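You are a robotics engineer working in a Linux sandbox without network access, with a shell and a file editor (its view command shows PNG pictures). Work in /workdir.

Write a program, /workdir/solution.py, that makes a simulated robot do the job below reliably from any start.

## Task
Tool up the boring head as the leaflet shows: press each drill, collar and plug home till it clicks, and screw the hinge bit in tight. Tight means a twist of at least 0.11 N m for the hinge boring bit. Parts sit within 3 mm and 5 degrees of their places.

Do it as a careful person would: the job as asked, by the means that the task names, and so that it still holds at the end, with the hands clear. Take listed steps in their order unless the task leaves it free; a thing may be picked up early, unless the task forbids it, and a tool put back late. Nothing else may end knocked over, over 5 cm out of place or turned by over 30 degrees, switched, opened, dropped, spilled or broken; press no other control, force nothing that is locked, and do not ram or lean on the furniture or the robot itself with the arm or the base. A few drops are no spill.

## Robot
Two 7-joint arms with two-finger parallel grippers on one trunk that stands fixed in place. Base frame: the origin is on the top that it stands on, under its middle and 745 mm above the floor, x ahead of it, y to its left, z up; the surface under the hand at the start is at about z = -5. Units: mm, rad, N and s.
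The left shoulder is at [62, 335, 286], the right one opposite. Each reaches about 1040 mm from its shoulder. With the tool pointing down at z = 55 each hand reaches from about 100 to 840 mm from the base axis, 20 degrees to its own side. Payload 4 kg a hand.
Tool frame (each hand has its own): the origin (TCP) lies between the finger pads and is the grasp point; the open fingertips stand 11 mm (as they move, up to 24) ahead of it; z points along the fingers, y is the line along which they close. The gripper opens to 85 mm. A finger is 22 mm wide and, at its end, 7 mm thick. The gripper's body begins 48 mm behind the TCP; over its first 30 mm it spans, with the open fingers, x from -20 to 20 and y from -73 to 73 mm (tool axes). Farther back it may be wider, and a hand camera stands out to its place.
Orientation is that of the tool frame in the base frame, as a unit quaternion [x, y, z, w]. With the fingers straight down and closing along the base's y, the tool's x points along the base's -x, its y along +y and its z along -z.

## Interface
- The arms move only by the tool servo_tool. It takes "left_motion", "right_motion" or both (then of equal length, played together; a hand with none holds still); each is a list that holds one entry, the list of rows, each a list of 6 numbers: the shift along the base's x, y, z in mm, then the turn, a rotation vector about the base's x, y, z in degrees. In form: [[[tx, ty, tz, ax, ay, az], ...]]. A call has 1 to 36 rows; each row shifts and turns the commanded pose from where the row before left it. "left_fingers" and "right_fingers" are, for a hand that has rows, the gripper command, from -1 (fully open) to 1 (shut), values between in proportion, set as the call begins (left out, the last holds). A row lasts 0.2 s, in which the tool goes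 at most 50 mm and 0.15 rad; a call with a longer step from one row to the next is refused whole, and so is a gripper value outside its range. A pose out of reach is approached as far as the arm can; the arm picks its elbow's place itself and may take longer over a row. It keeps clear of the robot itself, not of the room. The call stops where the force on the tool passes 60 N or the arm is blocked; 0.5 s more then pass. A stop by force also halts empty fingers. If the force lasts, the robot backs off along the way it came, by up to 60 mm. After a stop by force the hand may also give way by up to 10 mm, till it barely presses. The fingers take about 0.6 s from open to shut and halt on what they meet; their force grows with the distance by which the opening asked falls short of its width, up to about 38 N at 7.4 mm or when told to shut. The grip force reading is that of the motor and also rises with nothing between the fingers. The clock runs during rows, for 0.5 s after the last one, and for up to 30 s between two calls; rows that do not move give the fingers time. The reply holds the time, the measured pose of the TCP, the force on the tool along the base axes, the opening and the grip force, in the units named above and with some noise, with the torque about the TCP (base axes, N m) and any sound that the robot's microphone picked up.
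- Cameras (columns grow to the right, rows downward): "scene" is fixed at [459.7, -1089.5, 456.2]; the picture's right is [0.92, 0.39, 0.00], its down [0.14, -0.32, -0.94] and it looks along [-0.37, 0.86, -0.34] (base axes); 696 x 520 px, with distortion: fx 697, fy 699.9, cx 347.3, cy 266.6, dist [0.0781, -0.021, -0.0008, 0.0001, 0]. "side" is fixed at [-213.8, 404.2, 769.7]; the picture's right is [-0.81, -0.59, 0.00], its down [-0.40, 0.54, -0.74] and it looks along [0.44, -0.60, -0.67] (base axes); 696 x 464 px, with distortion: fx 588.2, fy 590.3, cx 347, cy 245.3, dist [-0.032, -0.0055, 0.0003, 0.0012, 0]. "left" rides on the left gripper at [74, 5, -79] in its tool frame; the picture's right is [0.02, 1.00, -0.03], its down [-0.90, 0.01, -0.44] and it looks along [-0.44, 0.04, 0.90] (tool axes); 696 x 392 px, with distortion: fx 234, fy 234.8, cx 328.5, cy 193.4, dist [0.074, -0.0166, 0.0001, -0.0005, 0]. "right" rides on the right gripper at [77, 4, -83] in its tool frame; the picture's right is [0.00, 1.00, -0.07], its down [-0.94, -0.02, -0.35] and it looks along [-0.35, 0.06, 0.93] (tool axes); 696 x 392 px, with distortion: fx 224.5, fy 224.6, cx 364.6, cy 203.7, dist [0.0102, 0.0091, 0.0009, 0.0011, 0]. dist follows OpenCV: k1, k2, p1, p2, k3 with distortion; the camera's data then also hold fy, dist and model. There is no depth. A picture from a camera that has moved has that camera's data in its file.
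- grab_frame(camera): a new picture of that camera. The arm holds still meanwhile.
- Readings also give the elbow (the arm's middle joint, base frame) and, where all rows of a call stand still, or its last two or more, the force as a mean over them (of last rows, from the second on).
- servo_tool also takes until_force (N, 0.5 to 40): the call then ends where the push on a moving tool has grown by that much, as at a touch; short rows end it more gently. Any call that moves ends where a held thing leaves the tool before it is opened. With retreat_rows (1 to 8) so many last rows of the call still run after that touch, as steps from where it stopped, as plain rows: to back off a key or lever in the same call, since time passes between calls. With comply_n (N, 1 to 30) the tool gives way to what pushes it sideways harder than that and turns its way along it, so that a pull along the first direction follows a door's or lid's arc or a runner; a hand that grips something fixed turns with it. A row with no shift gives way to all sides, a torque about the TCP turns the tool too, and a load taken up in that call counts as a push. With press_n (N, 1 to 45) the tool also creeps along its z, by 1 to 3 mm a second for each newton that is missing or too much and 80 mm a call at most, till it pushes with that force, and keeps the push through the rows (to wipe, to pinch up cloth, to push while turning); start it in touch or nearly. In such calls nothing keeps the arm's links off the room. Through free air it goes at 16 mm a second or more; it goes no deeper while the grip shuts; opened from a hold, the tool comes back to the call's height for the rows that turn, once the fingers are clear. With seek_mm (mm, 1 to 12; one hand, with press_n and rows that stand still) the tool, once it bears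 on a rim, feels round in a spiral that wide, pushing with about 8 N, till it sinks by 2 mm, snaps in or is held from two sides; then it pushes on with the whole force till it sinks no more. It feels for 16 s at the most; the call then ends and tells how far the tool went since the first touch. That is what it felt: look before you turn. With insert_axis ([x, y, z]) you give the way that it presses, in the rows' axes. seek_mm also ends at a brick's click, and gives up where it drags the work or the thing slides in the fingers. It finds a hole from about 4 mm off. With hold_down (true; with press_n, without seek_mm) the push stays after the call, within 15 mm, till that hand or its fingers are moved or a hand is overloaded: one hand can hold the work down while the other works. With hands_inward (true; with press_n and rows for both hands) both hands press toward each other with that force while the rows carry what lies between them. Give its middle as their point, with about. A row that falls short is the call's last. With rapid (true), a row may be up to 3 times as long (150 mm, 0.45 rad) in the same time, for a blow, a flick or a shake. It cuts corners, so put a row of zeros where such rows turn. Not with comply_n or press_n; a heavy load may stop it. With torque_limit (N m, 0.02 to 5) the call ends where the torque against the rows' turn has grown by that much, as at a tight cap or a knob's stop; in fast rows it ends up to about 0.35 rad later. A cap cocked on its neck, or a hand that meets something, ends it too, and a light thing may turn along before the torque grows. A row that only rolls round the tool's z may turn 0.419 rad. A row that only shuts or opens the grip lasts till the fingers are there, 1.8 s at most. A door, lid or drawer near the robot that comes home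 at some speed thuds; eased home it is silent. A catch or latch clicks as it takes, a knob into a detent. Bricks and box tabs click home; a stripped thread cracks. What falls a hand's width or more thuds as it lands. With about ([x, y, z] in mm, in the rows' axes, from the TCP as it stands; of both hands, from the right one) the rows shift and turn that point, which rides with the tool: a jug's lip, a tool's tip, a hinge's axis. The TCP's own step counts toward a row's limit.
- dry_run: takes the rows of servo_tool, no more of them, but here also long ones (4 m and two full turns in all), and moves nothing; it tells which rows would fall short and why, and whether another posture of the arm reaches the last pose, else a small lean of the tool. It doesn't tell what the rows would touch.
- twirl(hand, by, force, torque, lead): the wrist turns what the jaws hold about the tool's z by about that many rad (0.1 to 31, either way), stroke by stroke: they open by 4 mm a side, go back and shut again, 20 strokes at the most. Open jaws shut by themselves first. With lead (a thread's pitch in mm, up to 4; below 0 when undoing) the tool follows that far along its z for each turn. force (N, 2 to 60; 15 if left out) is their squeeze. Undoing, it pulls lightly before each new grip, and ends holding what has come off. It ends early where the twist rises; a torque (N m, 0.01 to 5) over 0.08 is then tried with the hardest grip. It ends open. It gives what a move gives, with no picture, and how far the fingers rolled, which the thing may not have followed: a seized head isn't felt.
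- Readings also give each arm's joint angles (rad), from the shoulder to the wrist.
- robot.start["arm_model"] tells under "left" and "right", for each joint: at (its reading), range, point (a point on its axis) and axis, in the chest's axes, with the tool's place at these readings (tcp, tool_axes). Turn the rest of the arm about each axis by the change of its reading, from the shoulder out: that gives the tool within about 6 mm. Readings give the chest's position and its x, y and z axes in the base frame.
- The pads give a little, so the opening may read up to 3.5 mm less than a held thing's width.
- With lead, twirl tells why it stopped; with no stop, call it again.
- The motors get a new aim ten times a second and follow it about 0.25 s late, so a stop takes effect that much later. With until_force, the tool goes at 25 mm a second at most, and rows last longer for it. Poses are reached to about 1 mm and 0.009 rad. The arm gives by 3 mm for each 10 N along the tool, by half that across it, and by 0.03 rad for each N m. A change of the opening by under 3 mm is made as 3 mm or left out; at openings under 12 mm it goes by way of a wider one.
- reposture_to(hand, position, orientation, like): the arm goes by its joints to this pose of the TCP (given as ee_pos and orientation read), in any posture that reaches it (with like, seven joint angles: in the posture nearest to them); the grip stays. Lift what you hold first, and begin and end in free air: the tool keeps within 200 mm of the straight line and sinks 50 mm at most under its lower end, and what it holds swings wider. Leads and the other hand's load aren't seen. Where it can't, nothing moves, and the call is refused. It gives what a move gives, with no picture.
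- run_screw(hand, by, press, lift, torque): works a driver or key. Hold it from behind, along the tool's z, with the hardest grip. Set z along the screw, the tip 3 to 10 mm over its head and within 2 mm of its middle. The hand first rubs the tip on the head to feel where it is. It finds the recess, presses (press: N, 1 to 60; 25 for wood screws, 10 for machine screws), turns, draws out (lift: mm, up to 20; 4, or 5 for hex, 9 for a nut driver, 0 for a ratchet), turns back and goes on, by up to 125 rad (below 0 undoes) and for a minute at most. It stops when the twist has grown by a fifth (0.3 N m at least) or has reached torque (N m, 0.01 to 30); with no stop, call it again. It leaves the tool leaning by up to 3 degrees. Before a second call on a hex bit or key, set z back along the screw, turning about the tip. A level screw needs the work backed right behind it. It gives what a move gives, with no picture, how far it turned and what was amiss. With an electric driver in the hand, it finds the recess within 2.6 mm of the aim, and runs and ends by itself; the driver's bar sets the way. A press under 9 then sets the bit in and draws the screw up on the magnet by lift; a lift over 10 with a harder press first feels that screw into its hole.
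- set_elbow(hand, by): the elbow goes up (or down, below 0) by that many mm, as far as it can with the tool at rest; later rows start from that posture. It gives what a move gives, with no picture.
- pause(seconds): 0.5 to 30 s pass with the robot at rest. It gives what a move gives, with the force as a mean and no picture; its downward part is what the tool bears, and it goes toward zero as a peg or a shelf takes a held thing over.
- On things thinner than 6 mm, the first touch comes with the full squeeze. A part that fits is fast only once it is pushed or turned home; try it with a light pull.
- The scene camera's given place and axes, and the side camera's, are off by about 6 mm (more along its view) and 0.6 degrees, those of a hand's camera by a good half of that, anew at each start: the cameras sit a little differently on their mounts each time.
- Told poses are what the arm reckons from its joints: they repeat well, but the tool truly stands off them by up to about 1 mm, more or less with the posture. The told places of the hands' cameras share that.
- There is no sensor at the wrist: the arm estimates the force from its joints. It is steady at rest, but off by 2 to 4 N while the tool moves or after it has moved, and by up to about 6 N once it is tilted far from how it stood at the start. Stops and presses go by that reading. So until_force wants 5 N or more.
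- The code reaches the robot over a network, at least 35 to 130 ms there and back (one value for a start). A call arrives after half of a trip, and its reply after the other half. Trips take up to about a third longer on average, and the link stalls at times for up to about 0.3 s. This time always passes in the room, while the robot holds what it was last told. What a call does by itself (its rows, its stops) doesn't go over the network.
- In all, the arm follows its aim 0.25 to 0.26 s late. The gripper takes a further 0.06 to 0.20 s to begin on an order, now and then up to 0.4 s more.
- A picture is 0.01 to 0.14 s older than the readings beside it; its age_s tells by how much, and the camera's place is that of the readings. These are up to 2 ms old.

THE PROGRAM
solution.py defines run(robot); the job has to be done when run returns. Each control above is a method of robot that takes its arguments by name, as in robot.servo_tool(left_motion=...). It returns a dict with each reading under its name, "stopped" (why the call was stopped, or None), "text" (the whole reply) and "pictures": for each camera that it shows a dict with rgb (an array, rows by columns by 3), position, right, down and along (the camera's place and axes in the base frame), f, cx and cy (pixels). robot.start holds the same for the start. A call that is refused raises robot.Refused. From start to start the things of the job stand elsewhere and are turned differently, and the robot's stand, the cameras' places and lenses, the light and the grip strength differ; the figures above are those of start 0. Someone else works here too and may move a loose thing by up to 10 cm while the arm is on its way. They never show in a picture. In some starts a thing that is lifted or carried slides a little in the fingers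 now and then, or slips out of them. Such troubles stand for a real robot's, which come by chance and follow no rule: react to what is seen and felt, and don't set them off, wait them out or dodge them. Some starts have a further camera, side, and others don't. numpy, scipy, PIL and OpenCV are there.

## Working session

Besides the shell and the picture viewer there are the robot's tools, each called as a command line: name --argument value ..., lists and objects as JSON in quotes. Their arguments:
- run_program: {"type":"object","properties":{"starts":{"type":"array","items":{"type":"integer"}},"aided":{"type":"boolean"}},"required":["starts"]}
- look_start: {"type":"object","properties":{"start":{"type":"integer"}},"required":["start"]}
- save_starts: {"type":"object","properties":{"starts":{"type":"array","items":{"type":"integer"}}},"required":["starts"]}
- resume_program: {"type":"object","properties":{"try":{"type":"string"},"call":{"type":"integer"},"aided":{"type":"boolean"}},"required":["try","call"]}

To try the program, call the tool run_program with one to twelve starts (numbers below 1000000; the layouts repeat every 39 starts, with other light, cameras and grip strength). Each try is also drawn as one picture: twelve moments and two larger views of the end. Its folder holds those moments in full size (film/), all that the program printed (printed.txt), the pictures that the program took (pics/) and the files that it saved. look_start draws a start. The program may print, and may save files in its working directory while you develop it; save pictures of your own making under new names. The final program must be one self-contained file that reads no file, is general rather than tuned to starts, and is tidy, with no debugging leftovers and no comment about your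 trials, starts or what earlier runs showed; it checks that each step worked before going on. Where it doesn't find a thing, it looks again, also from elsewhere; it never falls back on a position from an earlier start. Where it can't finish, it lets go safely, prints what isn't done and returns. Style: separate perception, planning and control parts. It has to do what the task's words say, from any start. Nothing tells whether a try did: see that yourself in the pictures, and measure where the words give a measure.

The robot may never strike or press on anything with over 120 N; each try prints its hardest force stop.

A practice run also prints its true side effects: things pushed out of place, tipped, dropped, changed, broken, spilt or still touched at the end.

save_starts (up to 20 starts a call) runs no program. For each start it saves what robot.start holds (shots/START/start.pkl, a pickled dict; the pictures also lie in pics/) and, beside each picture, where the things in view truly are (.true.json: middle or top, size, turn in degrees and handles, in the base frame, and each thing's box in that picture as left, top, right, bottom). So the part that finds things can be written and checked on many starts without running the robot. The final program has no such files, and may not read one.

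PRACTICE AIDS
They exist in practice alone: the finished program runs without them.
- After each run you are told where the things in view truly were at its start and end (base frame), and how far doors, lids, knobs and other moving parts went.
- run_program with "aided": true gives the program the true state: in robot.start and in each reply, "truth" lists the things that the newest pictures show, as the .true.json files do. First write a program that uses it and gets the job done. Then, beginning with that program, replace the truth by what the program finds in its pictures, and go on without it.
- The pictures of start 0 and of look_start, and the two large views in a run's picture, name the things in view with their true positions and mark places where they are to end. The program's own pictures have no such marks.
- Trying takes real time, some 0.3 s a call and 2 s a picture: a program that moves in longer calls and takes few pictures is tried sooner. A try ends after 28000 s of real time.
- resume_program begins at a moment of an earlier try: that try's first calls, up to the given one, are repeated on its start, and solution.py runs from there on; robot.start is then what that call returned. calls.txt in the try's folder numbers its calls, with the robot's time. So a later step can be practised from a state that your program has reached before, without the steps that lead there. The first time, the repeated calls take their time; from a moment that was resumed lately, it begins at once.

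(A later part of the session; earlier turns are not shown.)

```bash
cd /workdir && cat src/f_moves.py
```

```text
@dataclass(eq=False)
class Hold:
    """How a part sits between the fingers: the part in the tool frame and its width there. A "firm"
    hold serves to fit it, a "square" one to turn it over, a "skew" or "spare" one only to carry it
    into the open. In a "push" the fingertips just stand on it."""
    part: Part
    width: float
    cost: float
    kind: str
    down: tuple = (0.0, 0.0, 1.0)

    def spheres(self):
        """The shut hand and its load."""
        return hand_spheres(self.width) + [self.part.spheres()]


def square_hold(part, lean, along, past, cost, kind, width=None):
    """The fingers close across the axis and lean against it; their tips are at `along` on the axis
    and `past` beyond it."""
    width = 2 * part.shape.radius if width is None else width
    axis = np.array([np.sin(lean), 0, -np.cos(lean)])
    beyond = np.sign(lean) * np.array([np.cos(lean), 0, np.sin(lean)])
    p = fingertip_reach(width) * UP - along * axis - past * beyond
    return Hold(replace(part, p=p, axis=axis), width, cost, kind)


def skew_holds(part):
    """Pinches of a lying part between two of its rims or ends."""
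    rims = np.array([r * heading(a) + z * UP for a in np.arange(36) * np.pi / 18
                     for z, r in part.shape.corners]) @ axes_about(part.axis).T
    holds = []
    for yaw in np.arctan2(part.axis[1], part.axis[0]) + np.arange(16) * np.pi / 8:
        for pitch in (0, -0.3, 0.3, -0.5, 0.5):
            R = pointing_down(yaw, pitch)
            points = rims @ R
            width = np.ptp(points[:, 1])
            touches = np.array([points[y > y.max() - 0.6].mean(axis=0) for y in (points[:, 1], -points[:, 1])])
            slant = angle_between(touches[0] - touches[1], [0, 1, 0])
            for aside, depth in product((0, -5, 5), (6, 3)):
                shift = np.append([aside, 0] - touches.mean(axis=0)[:2], fingertip_reach(width) - depth - touches[:, 2].max())
                if slant < 0.6 and width < 65 and np.abs(touches[:, 0] + shift[0]).max() < 9.5:
                    cost = 2 + 3 * slant + abs(aside) / 6 + (6 - depth) / 3 + abs(pitch)
                    holds.append(Hold(replace(part, p=shift, axis=part.axis @ R), round(width), cost, "skew", tuple(-R[2])))
    return holds


def spare_holds(part):
    """Pinches across any section, from any side, for a part that has come to rest awkwardly."""
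    shape, holds = part.shape, []
    zs = np.arange(shape.foot + 0.5, shape.top)
    for degrees, along, past in product((0, 22, 45, 68, 90, 112, 135, 158, 180, -22, -45, -68, -90, -112, -135, -158),
                                        np.arange(shape.foot - 3, shape.top + 4, 6), (6, 2.5, -2)):
        hold = square_hold(part, np.radians(degrees + 0.01), along, past, 0, "spare")
        line = hold.part.at(zs[:, None]) - fingertip_reach(hold.width) * UP
        radii = shape.radius_at(zs) * (np.abs(line[:, 0]) < 9.5) * (line[:, 2] < -2) * (line[:, 2] > -35)
        pinched = radii > max(radii.max() - 0.6, 0)
        if pinched.sum() < 5:
            continue
        cost = 2.5 + 12 / pinched.sum() + abs(zs[pinched].mean() - shape.balance) / 20 + 3 / -line[pinched, 2].min()
        hold = square_hold(part, np.radians(degrees + 0.01), along, past, cost, "spare", 2 * radii.max())
        if Obstacles(hold.part.solids()).clearance(np.zeros((1, 3)), np.eye(3)[None], hand_spheres(hold.width + 4))[0] > 1.3:
            holds.append(hold)
    return holds


def holds_for(part):
    """All ways of holding a part, the best first."""
    return sorted(usual_holds(part) + spare_holds(part), key=lambda hold: hold.cost)


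def usual_holds(part):
    """The ways of holding a part by its widest section that suit how it lies."""
    low, high, radius, _ = part.shape.sections[part.shape.sections[:, 2].argmax()]
    middle = max((low + high) / 2, 7)
    if part.upright and part.name == "hinge bit":
        return [square_hold(part, lean, middle - 11 * np.cos(lean), 11 * np.sin(abs(lean)), 8 * abs(lean), "firm")
                for lean in np.radians([0, -10, 10, -20, 20, -28, 28])]
    if part.upright:
        return [square_hold(part, lean, (1.8 if part.name == "collar" else 3.5) + 10 * abs(lean), 0, 8 * abs(lean), "firm")
                for lean in np.radians([0, -10, 10, -20, 20, -28, 28])]
    if part.axis[2] < -0.97:
        return [square_hold(part, lean, part.shape.top - 10, past, -past / 4, "square")
                for past in (-3, -6) for lean in np.radians([-135, 135])]
    holds = skew_holds(part)
    for degrees, shallower in product((45, 38, 53, 90, 70, 110, 130), (0, 3)):
        lean = np.radians(degrees)
        past = min(10 * np.sin(lean), radius - 1.8 - 11 * abs(np.cos(lean))) - shallower
        along = middle - (3.5 + 0.8 * max(past, 0)) * np.cos(lean)
        if past > -1.6:
            holds += [square_hold(part, side * lean, along, past, shallower / 3, "square") for side in (-1, 1)]
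    return sorted(holds, key=lambda hold: hold.cost)


def pushes_for(part):
    """The ways of setting the fingertips on an upright part: on a plug's top, or, astride the
    flute, on a collar or on a drill's shoulder."""
    shape = part.shape
    if part.name == "plug":
        return [square_hold(part, lean, shape.top + 11 * np.sin(abs(lean)), 11 * np.cos(lean), 4 * abs(lean), "push", 0)
                for lean in np.radians([0, -15, 15, -30, 30, -45, 45])]
    height, flute = (shape.top - shape.bore / 2, shape.bore) if shape.bore else shape.sections[-1, ::2]
    return [square_hold(part, lean, height + 5 * abs(lean), 0, 8 * abs(lean), "push", 2 * flute + 3.3)
            for lean in np.radians([0, -10, 10, -20, 20, -28, 28])]


def tool_poses(hold, part, forward):
    """The poses of a downward hand that have the held part at this place."""
    def frame(axis, reference):
        side = unit(np.cross(axis, reference))
        return np.column_stack([np.cross(side, axis), side, axis])

    standing = abs(part.axis[2]) > 0.97
    in_hand = frame(hold.part.axis, [1, 0, 0] if abs(hold.part.axis[2]) > 0.999 else hold.down)
    in_room = frame(part.axis, forward if standing else -UP)
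    rolls = [0] if hold.kind == "skew" else range(0, 360, 15) if abs(part.axis[2]) > 0.4 else [0, -8, 8, -17, 17, -30, 30, -45, 45]
    turns = in_room @ turn(np.radians(rolls)[:, None] * UP) @ in_hand.T
    return [Pose(part.p - R @ hold.part.p, R) for R in turns if R[2, 2] < -0.55]


def ways_out(part, obstacles):
    """The level shifts along which a part is free to slide, those that lead farthest into the open first."""
    def gap(points):
        return obstacles.distances(points).min(axis=0)

    def openness(shift):
        heights = np.array([15, 40, 100])
        return (gap(part.at(part.shape.balance) + shift + heights[:, None] * UP) / (heights + 10)).mean() - norm(shift) / 800

    edges, shifts = part.edge_points(), []
    least = np.clip(gap(edges).min() - 1, -6, -1)
    for angle in np.arange(24) * np.pi / 12:
        line = takewhile(lambda shift: gap(edges + shift).min() > least, np.arange(5, 71, 5)[:, None] * heading(angle))
        shifts += list(line)[:1:-4]
    return sorted(shifts, key=openness, reverse=True)


def poses_behind(part, way):
    """Poses of a shut hand with its fingertips just behind a part, for pushing it this way; the best first."""
    frame = Pose(part.at(part.shape.balance), np.column_stack([way, np.cross(UP, way), UP]))
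    low, high = np.percentile(frame.local(part.edge_points()), [0, 100], axis=0)
    fingers, options = np.vstack(hand_spheres(0)[:4]), []
    leans = [UP] + [UP + lean * heading(a) for lean in (0.35, 0.7, 1.1) for a in np.arange(8) * np.pi / 4]
    for lean, eighths in product(leans, range(8)):
        R = swing(UP, lean) @ pointing_down(eighths * np.pi / 4)
        front, side, under = (fingers[:, :3] @ R.T + fingers[:, 3:] * [1, 0, -1]).T
        raised = under - under.min()
        tips = np.array([front[raised < high[2] - low[2]].max(), side[raised < 6].mean(), under.min()])
        for aside, over in product(np.linspace(low[1], high[1], 5), (3, 8)):
            cost = angle_between(lean, UP) + abs(aside) / 12 + over / 6 + eighths % 2 / 2
            options.append((cost, Pose(frame.world([low[0] - 3, aside, low[2] + over] - tips), frame.R @ R)))
    return [pose for _, pose in sorted(options, key=lambda option: option[0])]


@dataclass(eq=False)
class Station:
    """A place to put a part: a "seat" in the head or its "thread", a "hole" in a tray, or a "flat" top.
    The part goes into it by `depth`."""
    part: Part
    kind: str
    depth: float = 0.0


@dataclass
class Reach:
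    """A tool pose at a part or station, with the free pose and posture from which it is
    approached in a straight line, and the opening that the fingers have room for. At a thread,
    `sweep` is how far the hand can turn from there."""
    pose: Pose
    hover: Pose
    posture: np.ndarray
    opening: float
    cost: float
    sweep: float = 0.0

    @property
    def way(self):
        return unit(self.hover.p - self.pose.p)


@dataclass
class Move:
    """One hand takes a part and puts it at a station."""
    hand: str
    hold: Hold
    station: Station
    take: Reach
    put: Reach

    @property
    def cost(self):
        return self.hold.cost + self.take.cost + self.put.cost


class Planner:
    """Finds the moves that bring one part to its seat, given each arm's space and posture.
    Poses like the shunned ones are taken only for want of others, and not at all after three failures."""

    def __init__(self, spaces, forward, shunned=()):
        self.spaces, self.forward, self.shunned = spaces, forward, shunned
        self.reach = lru_cache(None)(self._reach)

    def _failures(self, p, R):
        """How many of the shunned poses each of these tool poses is like."""
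        alike = [(norm(p - pose.p) < 25) & (norm(rotvec_of(R @ pose.R.T)) < 0.6) for pose in self.shunned]
        return sum(alike, np.zeros(len(p)))

    @staticmethod
    def _approach(space, hold, part, pose, opening, margin):
        """A free pose from which the hand, with or without the part, gets straight to `pose`."""
        wide, axes = hand_spheres(opening), np.tile(pose.R, (13, 1, 1))
        for way in [UP] + [-pose.R[:, 2]] * bool(not part.upright and pose.R[2, 2] > -0.98):
            line = pose.p + np.arange(12, 157, 12)[:, None] * way
            fingers = space.obstacles.clearance(line, axes, wide[:4] + hand_spheres(hold.width)[:4])
            body = space.obstacles.clearance(line, axes, wide[4:])
            load = space.obstacles.clearance(line, axes, hold.spheres()[-1:])
            free = np.minimum.reduce([fingers, load, Obstacles(part.solids()).clearance(line, axes, wide)])
            end = 3 + int((np.minimum(free, 18) + 0.3 * np.minimum(body, 18) - 0.1 * np.arange(13))[3:].argmax())
            if np.minimum(fingers, body)[:end + 1].min() > margin and free[end] > 8 and (part.upright or load[1:end].min() > -5):
                return Pose(line[end], pose.R)
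        return None

    @staticmethod
    def _sweep(space, part, reach):
        """How far the open hand can go clockwise round the axis of an upright part."""
        q, step = reach.posture[None], np.radians(7.5)
        for angle in np.arange(26) * step:
            pose = reach.pose.turned(turn(-angle * UP), part.p)
            q, good = space.model.converge(q, pose)
            room = min(space.arm_room(q)[0], space.obstacles.clearance(pose.p[None], pose.R[None], hand_spheres(reach.opening))[0])
            if not good[0] or room < 4 or space.model.slack(q)[0] < 0.1 or q[0, 3] < 0.4:
                break
        return angle - step

    def _reach(self, hand, hold, part, drop, margin, turning=False):
        """The best way for a hand to have the part at its place, or up to `drop` above it."""
        space, near = self.spaces[hand]
        poses = [pose for pose in tool_poses(hold, part, self.forward) if space.model.in_range(pose)]
        if not poses:
            return None
        p, R = np.array([pose.p for pose in poses]), np.array([pose.R for pose in poses])
        room_at, shut = space.obstacles.clearance, hand_spheres(hold.width)
        raised = np.clip(1.5 - room_at(p, R, shut), 0, drop) if drop else np.zeros(len(p))
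        p = p + raised[:, None] * UP
        fits = room_at(p, R, shut) > 0.8
        p, R, raised = p[fits], R[fits], raised[fits]
        options = []
        for play in (16, 9) if len(p) else ():
            wide = hand_spheres(hold.width + play)
            room = room_at(p + 3.5 * UP, R, wide + shut[:4]) * (room_at(p, R, wide[:4]) > 0.5)
            cost = 6 / np.maximum(room, 0.1) + raised / 3 + (16 - play) / 7 + 2 * (1 + R[:, 2, 2]) + 3 * np.abs(R[:, 2, 1])
            cost += 0.2 * (1 - R[:, :, 0] @ space.model.pose(near).R[:, 0])
            failures = self._failures(p, R)
            options += [(cost[i] + 3 * failures[i], i, hold.width + play) for i in np.flatnonzero((room > margin) & (failures < 3))]
        found, done = [], set()
        for cost, i, opening in sorted(options):
            if not turning and (len(found) == 3 or len(done) == 10):
                break
            pose = Pose(p[i], R[i])
            hover = None if i in done else self._approach(space, hold, part, pose, opening, margin)
            if hover:
                done.add(i)
                line = [hover, pose.shifted((hover.p - pose.p) / 2), pose, pose.shifted(-12 * UP)]
                posture, effort = space.posture_for(line, near)
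                if posture is not None:
                    found.append(Reach(pose, hover, posture, opening, cost + effort / 2))
        if turning:
            sweeps = [self._sweep(space, part, reach) for reach in found]
            found = [replace(reach, sweep=sweep, cost=reach.cost + 8 / sweep) for reach, sweep in zip(found, sweeps) if sweep > 0.3 * margin]
        return min(found, key=lambda reach: reach.cost, default=None)

    def put(self, hand, hold, station, margin):
        drop = {"hole": station.depth - 5, "flat": 6.0}.get(station.kind, 0.0)
        return self.reach(hand, hold, station.part, drop, margin, station.kind == "thread")

    def transfer(self, part, holds, station, margin):
        """The best single move from where a part is to a station, or None."""
        moves = []
        for hold in holds:
            if moves and hold.cost > moves[0].hold.cost + 0.9 + len(self.shunned):
                break
            suits = {"firm": True, "square": station.kind in ("hole", "flat"), "skew": abs(station.part.axis[2]) < 0.97,
                     "spare": station.kind == "flat" and station.part.upright == part.upright}
            if suits[hold.kind] and tool_poses(hold, station.part, self.forward):
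                for hand in self.spaces:
                    take = self.reach(hand, hold, part, 0.0, margin)
                    put = take and self.put(hand, hold, station, margin)
                    if put:
                        moves.append(Move(hand, hold, station, take, put))
        return min(moves, key=lambda m: m.cost, default=None)

    def route(self, part, seat, stands, beds):
        """The moves to the seat: straight there, by way of a stand (where the part is upright),
        or by way of a bed (where it lies better than now) and a stand."""
        holds, seat_holds = lru_cache(None)(lambda at: holds_for(at) if at is part else usual_holds(at)), usual_holds(seat.part)

        @lru_cache(None)
        def search(part, stops, margin):
            if stops == 0:
                move = self.transfer(part, holds(part), seat, margin)
                return [move] if move else None
            routes, usable = [], holds(part)
            if stops > 1:
                reachable = (h for h in usable if any(self.reach(hand, h, part, 0.0, margin) for hand in self.spaces))
                usable = list(islice(reachable, 6 if margin > 1 else 80))
            for station in stands if stops == 1 or part.upright else stands + beds:
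                move = self.transfer(part, usable, station, margin)
                rest = move and search(station.part, stops - 1, margin)
                if rest:
                    routes.append([move] + rest)
                if len(routes) == 2:
                    break
            return min(routes, key=lambda moves: sum(m.cost for m in moves), default=None)

        for stops, margin in ((0, 3.5), (1, 3.5), (2, 3.5), (0, 1.0), (1, 1.0), (2, 1.0), (3, 1.0)):
            if any(self.put(hand, hold, seat, margin) for hold in seat_holds for hand in self.spaces):
                moves = search(part, stops, margin)
                if moves:
                    return moves
        raise Setback(f"no way was found to bring the {part.name} to its seat")

    def shove(self, part):
        """A hand, its reach behind a part, and the shift that pushes the part toward the open."""
        for shift in ways_out(part, self.spaces["left"][0].obstacles):
            poses = poses_behind(part, unit(shift))
            for hand, (space, near) in self.spaces.items():
                p, R = np.array([pose.p for pose in poses]), np.array([pose.R for pose in poses])
                keep = self._failures(p, R) == 0
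                for share, back, margin in [(k / 8, 0, 2) for k in range(9)] + [(k, b, 2 + b / 12) for k in (0, 1) for b in (15, 30, 50)]:
                    p, R = p[keep], R[keep]
                    keep = space.obstacles.clearance(p + share * shift - back * R[:, :, 2], R, hand_spheres(0)) > margin
                for pose in islice(filter(space.model.in_range, map(Pose, p[keep], R[keep])), 25):
                    hover = pose.shifted(-50 * pose.R[:, 2])
                    posture, effort = space.posture_for([hover, pose, pose.shifted(shift), hover.shifted(shift)], near)
                    if posture is not None:
                        return hand, Reach(pose, hover, posture, 0.0, effort), shift
        raise Setback(f"no hand can get at the {part.name}")


def seat_for(name, shape, head, socket):
    """Where a part belongs: in a socket, or, for a collar, on the body of the drill that is in it."""
    if name == "collar":
        return Station(Part(name, shape, head.sockets[socket] + 22.3 * head.scale * UP, UP), "seat", 40.5 * head.scale)
    return Station(Part(name, shape, head.sockets[socket], UP), "thread" if name == "hinge bit" else "seat", -shape.foot)


def way_stations(part, head, trays, holes, furniture, others):
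    """The free places, nearest first, where a part can be stood in a hole, stood on a flat top, or laid down."""
    def free(places, solids, room):
        places = np.reshape(places, (-1, 3))
        clear = Obstacles(solids).distances(places + 10 * UP).min(axis=0) > room
        return list(places[clear])

    def nearest(places):
        return sorted(places, key=lambda p: norm(p - part.p) + norm(p - head.frame.p) / 2)

    holes = nearest(free(holes, others + head.solids(), 20))
    tops = free([tray.frame.world([x, 0, 0]) for tray in trays for x in (-55, 0, 55)], others + head.solids(), 28)
    spots = head.frame.world(grid(range(-520, 521, 80), range(-200, 201, 40), -Head.HEIGHT * head.scale))
    spots = nearest(free(spots, others + [s for s in furniture if s.pose.p[2] > head.bench_z - 50], 60))[::2]
    slope = 0.0 if part.axis[2] < -0.8 else part.shape.lying_slope
    height = part.shape.height(slope, part.shape.middle)
    axes = [np.cos(slope) * heading(head.yaw + a) + np.sin(slope) * UP for a in np.arange(8) * np.pi / 4]
    return ([Station(replace(part, p=p, axis=UP), "hole", -part.shape.foot) for p in holes if part.name not in STEADY],
            [Station(replace(part, p=p - part.shape.foot * UP, axis=UP), "flat") for p in nearest(tops) + spots[:8]],
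            [Station(replace(part, p=p + height * UP - part.shape.middle * axis, axis=axis), "flat")
             for p in spots for axis in axes]
            + [Station(replace(part, p=p + part.shape.top * UP, axis=-UP), "flat") for p in spots if part.axis[2] < -0.8])
```

```bash
cd /workdir && cat src/e_plan.py src/g_control.py
```

```text
def robot_solids():
    """The robot's mast and the columns of both arms."""
    solids = [Solid.rod([0, 0, -20], [0, 0, 50], 51), Solid.rod([0, 0, 50], [0, 0, 90], 44),
              Solid.box(BASE, [-110, -28, 84], [73, 28, 114]), Solid.rod([-72, 0, 84], [-72, 0, 128], 42),
              Solid.rod([0, 0, 105], [-240, 0, 1030], 19), Solid.rod([-230, 0, 900], [-230, 0, 1150], 130)]
    return solids + [Solid.rod([60, y, -20], [60, y, 330], 48.5) for y in (330, -330)]


def room_solids(head):
    """The bench that the head is bolted to, with the plates under the arms' columns, the wall
    behind it, and what stands at its ends."""
    top = -Head.HEIGHT * head.scale
    solids = [Solid.box(head.frame, low, high) for low, high in (
        ([-1200, -900, top - 200], [1200, 900, top]), ([-1200, 470, -300], [1200, 900, 1500]),
        ([-1200, -900, -300], [-785, 900, 1500]), ([760, -900, -300], [1200, 900, 1500]))]
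    return solids + [Solid.box(BASE, [8, y - 52, -30], [112, y + 52, head.bench_z + 0.1]) for y in (330, -330)]


@lru_cache
def hand_spheres(opening):
    """The hand as groups of spheres (x, y, z, radius) in the tool frame, with more room allowed
    for the farther they lie from the fingertips."""
    tip, gap = fingertip_reach(opening), opening / 2
    groups = []
    for side in (-1, 1):
        finger = [[x, gap + 3.5, tip - 3.5 - 5 * k, 3.5] for x in (-7.5, -2.5, 2.5, 7.5) for k in range(7)]
        finger += [[x, gap + y, tip, 0] for x in (-11, 0, 11) for y in (0, 7)]
        finger += [[x, gap + 9, tip - 10 - 6 * k, 4.2] for x in (-4, 4) for k in range(5)]
        links = [[x, gap + y, tip - 47, 11] for x in (-8, 8) for y in (10, 25)]
        for share in (0.25, 0.5, 0.75, 1.0):
            for (y0, z0), (y1, z1) in (((gap + 8, tip - 47), (13, -78)), ((gap + 25, tip - 47), (60, -66 - gap / 2))):
                links += [[x, y0 + share * (y1 - y0), z0 + share * (z1 - z0), 9] for x in (-12, 0, 12)]
        groups += [np.array(finger) * [1, side, 1, 1], np.array(links) * [1, side, 1, 1]]
    palm = [[x, y, -57, 10] for x in (-11, 0, 11) for y in (-20, -10, 0, 10, 20)]
    palm += [[0, y, -80, 24] for y in (-24, 0, 24)]
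    body = [[*(26 * heading(a))[:2], -107, 17] for a in np.arange(10) * np.pi / 5]
    body += [[0, 0, z, 45] for z in range(-130, -270, -26)]
    body += [[-46, y, z, 17] for y in (-10, 10) for z in (-95, -112)]
    body += [[58, y, -149, 24] for y in (-32, -11, 11, 32)]
    camera = [[83, y, -95, 23] for y in (-7, 7)] + [[52, 0, -112, 14]]
    return groups + [np.array(g, float) for g in (palm, body, camera)]


def arm_solids(model, q):
    """An arm at rest, as an obstacle for the other one."""
    p, _, points, _ = model.chain(q[None])
    chain = [model.shoulder, points[0, 3], points[0, 5], p[0]]
    links = [Solid.rod(a - 50 * unit(b - a), b + 40 * unit(b - a), radius)
             for a, b, radius in zip(chain, chain[1:], (57, 60, 95))]
    return links + [Solid.rod(model.shoulder - 50 * UP, model.shoulder + 55 * UP, 66)]


class Space:
    """Where one arm can go among the solids, with these groups of spheres for its hand and load.
    The low solids concern the hand alone. It keeps away from postures that the robot has refused."""
    TRAVEL_ROOM, CEILING = 14.0, 520.0

    def __init__(self, model, solids, low_solids, groups, refused):
        self.model, self.groups, self.refused = model, groups, refused
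        self.obstacles = Obstacles(solids + low_solids)
        self.large = Obstacles(solids)
        self.beyond_shoulder = Obstacles([s for s in solids if norm((s.pose.p - model.shoulder)[:2]) > 5])

    def hand_room(self, poses):
        return self.obstacles.clearance(np.array([t.p for t in poses]), np.array([t.R for t in poses]), self.groups)

    def arm_room(self, q):
        p, R, points, _ = self.model.chain(q)
        shoulder, elbow, wrist = self.model.shoulder, points[:, 3], points[:, 5]
        room = np.full(len(q), Obstacles.FAR)
        for obstacles, a, b, radii in ((self.beyond_shoulder, shoulder, elbow, [66, 60, 56, 56, 56, 60, 66, 72]),
                                       (self.large, elbow, wrist, [66, 58, 50, 48, 50, 58, 62])):
            shares = np.arange(1, len(radii) + 1)[:, None, None] / len(radii)
            distance = obstacles.distances((a + shares * (b - a)).reshape(-1, 3)).min(axis=0)
            room = np.minimum(room, (distance.reshape(len(radii), -1).T - radii).min(axis=1))
        upper = elbow - shoulder
        for *centre, radius in ([0, 0, -10, 55], [0, 0, -90, 70], [75, 0, -115, 45], [0, 0, -180, 45]):
            offset = p + R @ centre - shoulder
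            share = np.clip((offset * upper).sum(axis=1) / norm(upper) ** 2, 0, 1)
            room = np.minimum(room, norm(offset - share[:, None] * upper) - radius - np.where(share < 0.2, 75, 55))
        return room

    def room(self, q):
        """The room round a travelling arm, whose hand is also to stay low and not to point upward."""
        p, R, _, _ = self.model.chain(q)
        return np.minimum.reduce([self.arm_room(q), self.obstacles.clearance(p, R, self.groups),
                                  self.CEILING - p[:, 2], -200 * R[:, 2, 2]])

    def effort(self, q, near):
        """How little a posture is liked: far from `near`, close to a limit, twisted, or with a low elbow."""
        _, _, points, _ = self.model.chain(q)
        return (norm((q - near) * [1, 1, 1, 1, 0.6, 0.6, 0.4]) + 4 * np.maximum(0.3 - self.model.slack(q), 0)
                + 3 * np.maximum(0.6 - q[:, 3], 0) + 2 * np.clip(0.45 - q[:, 5], 0, 0.5)
                + np.maximum(np.abs(q[:, [2, 4]]) - 1.3, 0).sum(axis=1) + np.maximum(550 - points[:, 3, 2], 0) / 200
                + sum(2.0 * (norm(q - bad) < 0.4) for bad in self.refused))

    def posture_for(self, poses, near):
        """The best posture at the first pose from which the arm can follow all the others,
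        and its effort; (None, inf) if there is none."""
        first = q = self.model.postures(poses[0])
        effort = np.zeros(len(q))
        for pose in poses:
            if not len(q):
                break
            moved, good = self.model.converge(q, pose)
            room = self.arm_room(moved)
            good &= (room > 4) & (np.abs(moved - q).max(axis=1) < 0.7)
            effort = np.maximum(effort, self.effort(moved, near) + np.maximum(20 - room, 0) / 5)
            first, q, effort = first[good], moved[good], effort[good]
        return (first[effort.argmin()], effort.min()) if len(q) else (None, np.inf)

    def path(self, start, goal):
        """Postures that lead from start to goal along clear straight lines in joint space."""
        ends = np.array([start, goal])
        end_room = np.minimum(self.room(ends), self.TRAVEL_ROOM) - 1.5

        def clear(a, b):
            q = np.linspace(a, b, int(norm(b - a) / 0.025) + 2)
            if any(norm(q - bad).min() < min(0.25, 0.7 * norm(ends - bad).min()) for bad in self.refused):
                return False
            needed = np.minimum((end_room + 40 * norm(q[:, None] - ends)).min(axis=1), self.TRAVEL_ROOM)
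            return all((self.room(q[k::5]) > needed[k::5]).all() for k in range(min(5, len(q))))

        if clear(start, goal):
            return [goal]
        for height in (200, 260, 330, 400):
            route = [start]
            for q in ends:
                pose = self.model.pose(q)
                raised, good = self.model.converge(q[None], pose.shifted(UP * max(height - pose.p[2], 0)), 10)
                route += list(raised[good])
            route.append(goal)
            if all(clear(a, b) for a, b in zip(route, route[1:])):
                return self._shortened(route, clear)
        return self._shortened(self._explore(start, goal, clear), clear)

    def _explore(self, start, goal, clear):
        """Grows random trees from both ends until they meet."""
        rng = np.random.default_rng(len(self.refused))
        trees = [[start]], [[goal]]
        bearable = max(self.effort(q[None], q)[0] for q in (start, goal)) + 0.3
        for attempt in range(1200):
            aim = start + rng.random() * (goal - start) + rng.normal(size=7) * (0.25 + attempt / 600)
            if attempt % 2:
                smaller = min(trees, key=len)
                aim = smaller[rng.integers(len(smaller))][-1] + rng.normal(size=7) * 0.25
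            aim = np.clip(aim, self.model.low + 0.15, self.model.high - 0.15)
            if self.effort(aim[None], aim)[0] > bearable + attempt / 150 or self.room(aim[None])[0] < self.TRAVEL_ROOM:
                continue
            joined = []
            for tree in trees:
                for route in sorted(tree, key=lambda r: norm(r[-1] - aim))[:2]:
                    if clear(route[-1], aim):
                        tree.append(route + [aim])
                        joined.append(route)
                        break
            if len(joined) == 2:
                return joined[0] + [aim] + joined[1][::-1]
        raise Setback("no clear way for the arm")

    @staticmethod
    def _shortened(route, clear):
        short, i = [], 0
        while i < len(route) - 1:
            i = next(j for j in range(len(route) - 1, i, -1) if j == i + 1 or clear(route[i], route[j]))
            short.append(route[i])
        return short


def pointing_down(yaw, pitch=0.0, roll=0.0):
    """Tool axes with the fingers down and the camera behind them as seen along `yaw`;
    a pitch swings the fingers forward, a roll sideways."""
    return turn(UP * yaw) @ np.diag([-1.0, 1.0, -1.0]) @ turn([roll, 0, 0]) @ turn([0, -pitch, 0])


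CAMERA, SIGHT = np.array([80.0, 0.0, -83.0]), unit([-0.27, 0, 1])


def sighting_pose(target, axes, distance):
    """The tool pose that has a target in the free part of the picture, at this distance."""
    return Pose(target - axes @ (CAMERA + distance * SIGHT), axes)


# ======================================================================================
# Control
# ======================================================================================

class Refusal(Setback):
    """The robot refused a call, and nothing moved."""


class Rig:
    """The robot and its latest readings."""

    def __init__(self, robot):
        self.robot = robot
        self.reading = robot.start
        self.clicks = self.pops = 0
        self.arms = {hand: Arm(self, hand) for hand in ("left", "right")}

    def call(self, control, **arguments):
        try:
            reply = getattr(self.robot, control)(**arguments)
        except self.robot.Refused as refusal:
            raise Refusal(f"{control} was refused: {refusal}") from None
        if "time_s" in reply:
            self.reading = reply
        heard = str(reply.get("heard"))
        self.clicks += heard.count("snap") + heard.count("click")
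        self.pops += heard.count("pop")
        return reply

    @property
    def clicked(self):
        """Whether more parts have clicked home than have popped out since the counts were last cleared."""
        return self.clicks > self.pops

    def other(self, arm):
        return next(a for a in self.arms.values() if a is not arm)


class Arm:
    """One arm with its gripper and camera. `aim` is the pose that it was last told to take,
    `hold` how it holds a part, if it has one."""
    HARDEST_PRESS = 50.0
    MOST_GIVE = 1.5
    TIGHT, PROOF = 0.28, 0.05

    def __init__(self, rig, hand):
        self.rig, self.hand = rig, hand
        self.model = ArmModel(rig.reading, hand)
        self.aim, self.hold = self.pose, None
        self.camera = Camera()
        self.refused = []

    def read(self, name):
        return np.array(self.rig.reading[f"{self.hand}_{name}"], float)

    @property
    def pose(self):
        return Pose(self.read("ee_pos"), Rotation.from_quat(self.read("orientation")).as_matrix())

    @property
    def joints(self):
        return self.read("joint angles")

    @property
    def opening(self):
        return float(self.read("opening"))

    @property
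    def loaded(self):
        """Whether the part is still between the fingers at all."""
        return bool(self.hold) and self.opening > 2

    @property
    def holding(self):
        """Whether the fingers stand as wide as the held part is."""
        if not self.hold or self.hold.kind == "skew":
            return bool(self.hold) and self.opening > 6
        return -5.0 < self.opening - self.hold.width < 2.5

    def height_over(self, pose):
        return float(self.pose.p[2] - pose.p[2])

    def look(self):
        picture = self.rig.call("grab_frame", camera=self.hand)["pictures"][self.hand]
        return View(picture, self.camera, self.pose, self.opening)

    def _rows(self, rows, **options):
        motion = {f"{self.hand}_motion": [np.asarray(rows, float).tolist()]}
        return self.rig.call("servo_tool", **motion, **options)["stopped"]

    def rest(self, rows=1, **options):
        return self._rows(np.zeros((rows, 6)), **options)

    def set_opening(self, opening):
        if abs(opening - self.opening) > 1.5:
            self.rest(**{f"{self.hand}_fingers": float(np.clip(1 - opening / 42.5, -1, 1))})

    def grip(self, hold):
        """Shuts the fingers; tells whether they have the part."""
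        self.set_opening(0)
        self.hold = hold
        return self.holding

    def let_go(self, opening):
        """Opens in two steps, so that the pads come off the part gently."""
        if self.hold:
            self.set_opening(self.opening + 5)
        self.set_opening(max(opening, self.opening))
        self.hold = None

    def glide(self, goal, speed=120.0, **options):
        """Moves the aim along a straight line; tells why the arm stopped early, or None."""
        shift, spin = goal.p - self.aim.p, rotvec_of(goal.R @ self.aim.R.T)
        count = int(np.clip(max(norm(shift) / (0.2 * speed), norm(spin) / 0.12), 0, 34)) + 1
        row = np.concatenate([shift, np.degrees(spin)]) / count
        stopped = self._rows([row] * count + [np.zeros(6)], **options)
        if stopped and "row's line" in stopped:
            self.aim = self.aim.shifted((self.pose.p - self.aim.p) @ unit(shift) * unit(shift))
        else:
            self.aim = self.pose if stopped else goal
        if not stopped and norm(self.pose.p - goal.p) > 8 + self.MOST_GIVE * norm(self.read("force")):
            self.aim = self.pose
            raise Setback(f"the {self.hand} arm fell short of {goal.p.round()}")
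        return stopped

    def lower_to(self, height, over, speed, force):
        """Goes straight down to a height over a pose; tells whether it met something before."""
        return bool(self.glide(self.aim.shifted((over.p[2] + height - self.aim.p[2]) * UP), speed, until_force=force))

    def unload(self, level):
        """Goes straight down toward a level until it touches something, lets go there and comes back."""
        start = self.aim
        self.lower_to(level + 20, BASE, 25, 6)
        self.let_go(self.opening + 12)
        self.glide(start)

    def travel(self, path, goal=None):
        """Follows postures; the last one is brought exactly to `goal`, if that is given."""
        for q in path:
            hops = np.linspace(self.joints, q, int(np.abs(q - self.joints)[:6].max() / 0.8) + 2)[1:]
            for k, hop in enumerate(hops):
                exact = goal is not None and q is path[-1] and k == len(hops) - 1
                pose = goal if exact else self.model.pose(hop)
                try:
                    reply = self.rig.call("reposture_to", hand=self.hand, position=pose.p.tolist(),
                                          orientation=Rotation.from_matrix(pose.R).as_quat().tolist(), like=hop.tolist())
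                except Refusal:
                    self.refused += [(self.joints + hop) / 2, hop]
                    raise
                self.aim = self.pose if reply["stopped"] else pose
                if reply["stopped"]:
                    raise Setback(f"the {self.hand} arm stopped on its way: {reply['stopped']}")

    def feed(self, seated, depth):
        """Lowers the held part by `depth` into or onto its counterpart, feeling for the way if it
        lands on the rim. Tells whether it went in."""
        def entered():
            return self.holding and (self.rig.clicked or self.height_over(seated) < max(depth - 5, 1.5))

        for spiral in (3, 6, 0):
            if not entered():
                self.lower_to(max(depth - 8, 0), seated, 10, 6)
            if spiral and self.holding and not entered():
                self.rest(3, press_n=9, seek_mm=spiral, insert_axis=[0, 0, -1])
                self.aim = self.pose
        return entered()

    def press_home(self, seated):
        """Pushes straight down, harder and harder, until the part clicks. Tells whether it clicked
        or at least bore the push."""
        self.lower_to(1.5, seated, 25, 12)
        for _ in range(24):
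            force = self.read("force")[2]
            if self.rig.clicked or norm(self.read("force")) > self.HARDEST_PRESS or self.height_over(seated) < -6:
                break
            self.glide(self.aim.shifted(-(3.0 if force < 36 else 1.5) * UP), speed=10)
        self.glide(Pose(np.append(self.aim.p[:2], self.pose.p[2]), self.aim.R))
        return self.rig.clicked or force > self.HARDEST_PRESS / 3

    def circle(self, about, angle, step, **options):
        """Turns the hand round an upright axis, by about `step` a row; tells how far it got."""
        calls, turned = int(abs(angle) / (30 * step)) + 1, 0.0
        count = int(abs(angle) / calls / step) + 1
        rows = [[0, 0, 0, 0, 0, np.degrees(angle) / calls / count]] * count + [[0] * 6]
        for _ in range(calls):
            stopped = self._rows(rows, about=((about - self.aim.p) * [1, 1, 0]).tolist(), **options)
            goal, turned = self.aim.turned(turn(angle / calls * UP), about), turned + angle / calls
            self.aim = self.pose if stopped else goal
            if stopped:
                return turned + rotvec_of(self.aim.R @ goal.R.T)[2]
        return turned

    def stroke(self, about, sweep, opening):
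        """Turns the held part clockwise until it resists, by `sweep` at the most, lets go and turns
        back. Gives the angle and the twist that the part bore just before the fingers came off it."""
        angle = self.circle(about, self.PROOF - sweep, 0.055, torque_limit=0.35)
        angle += self.circle(about, -self.PROOF, 0.03)
        loaded = self.read("wrist_torque")[2]
        self.let_go(opening)
        twist = loaded - self.read("wrist_torque")[2]
        self.circle(about, -angle, 0.14)
        return -angle, twist
```

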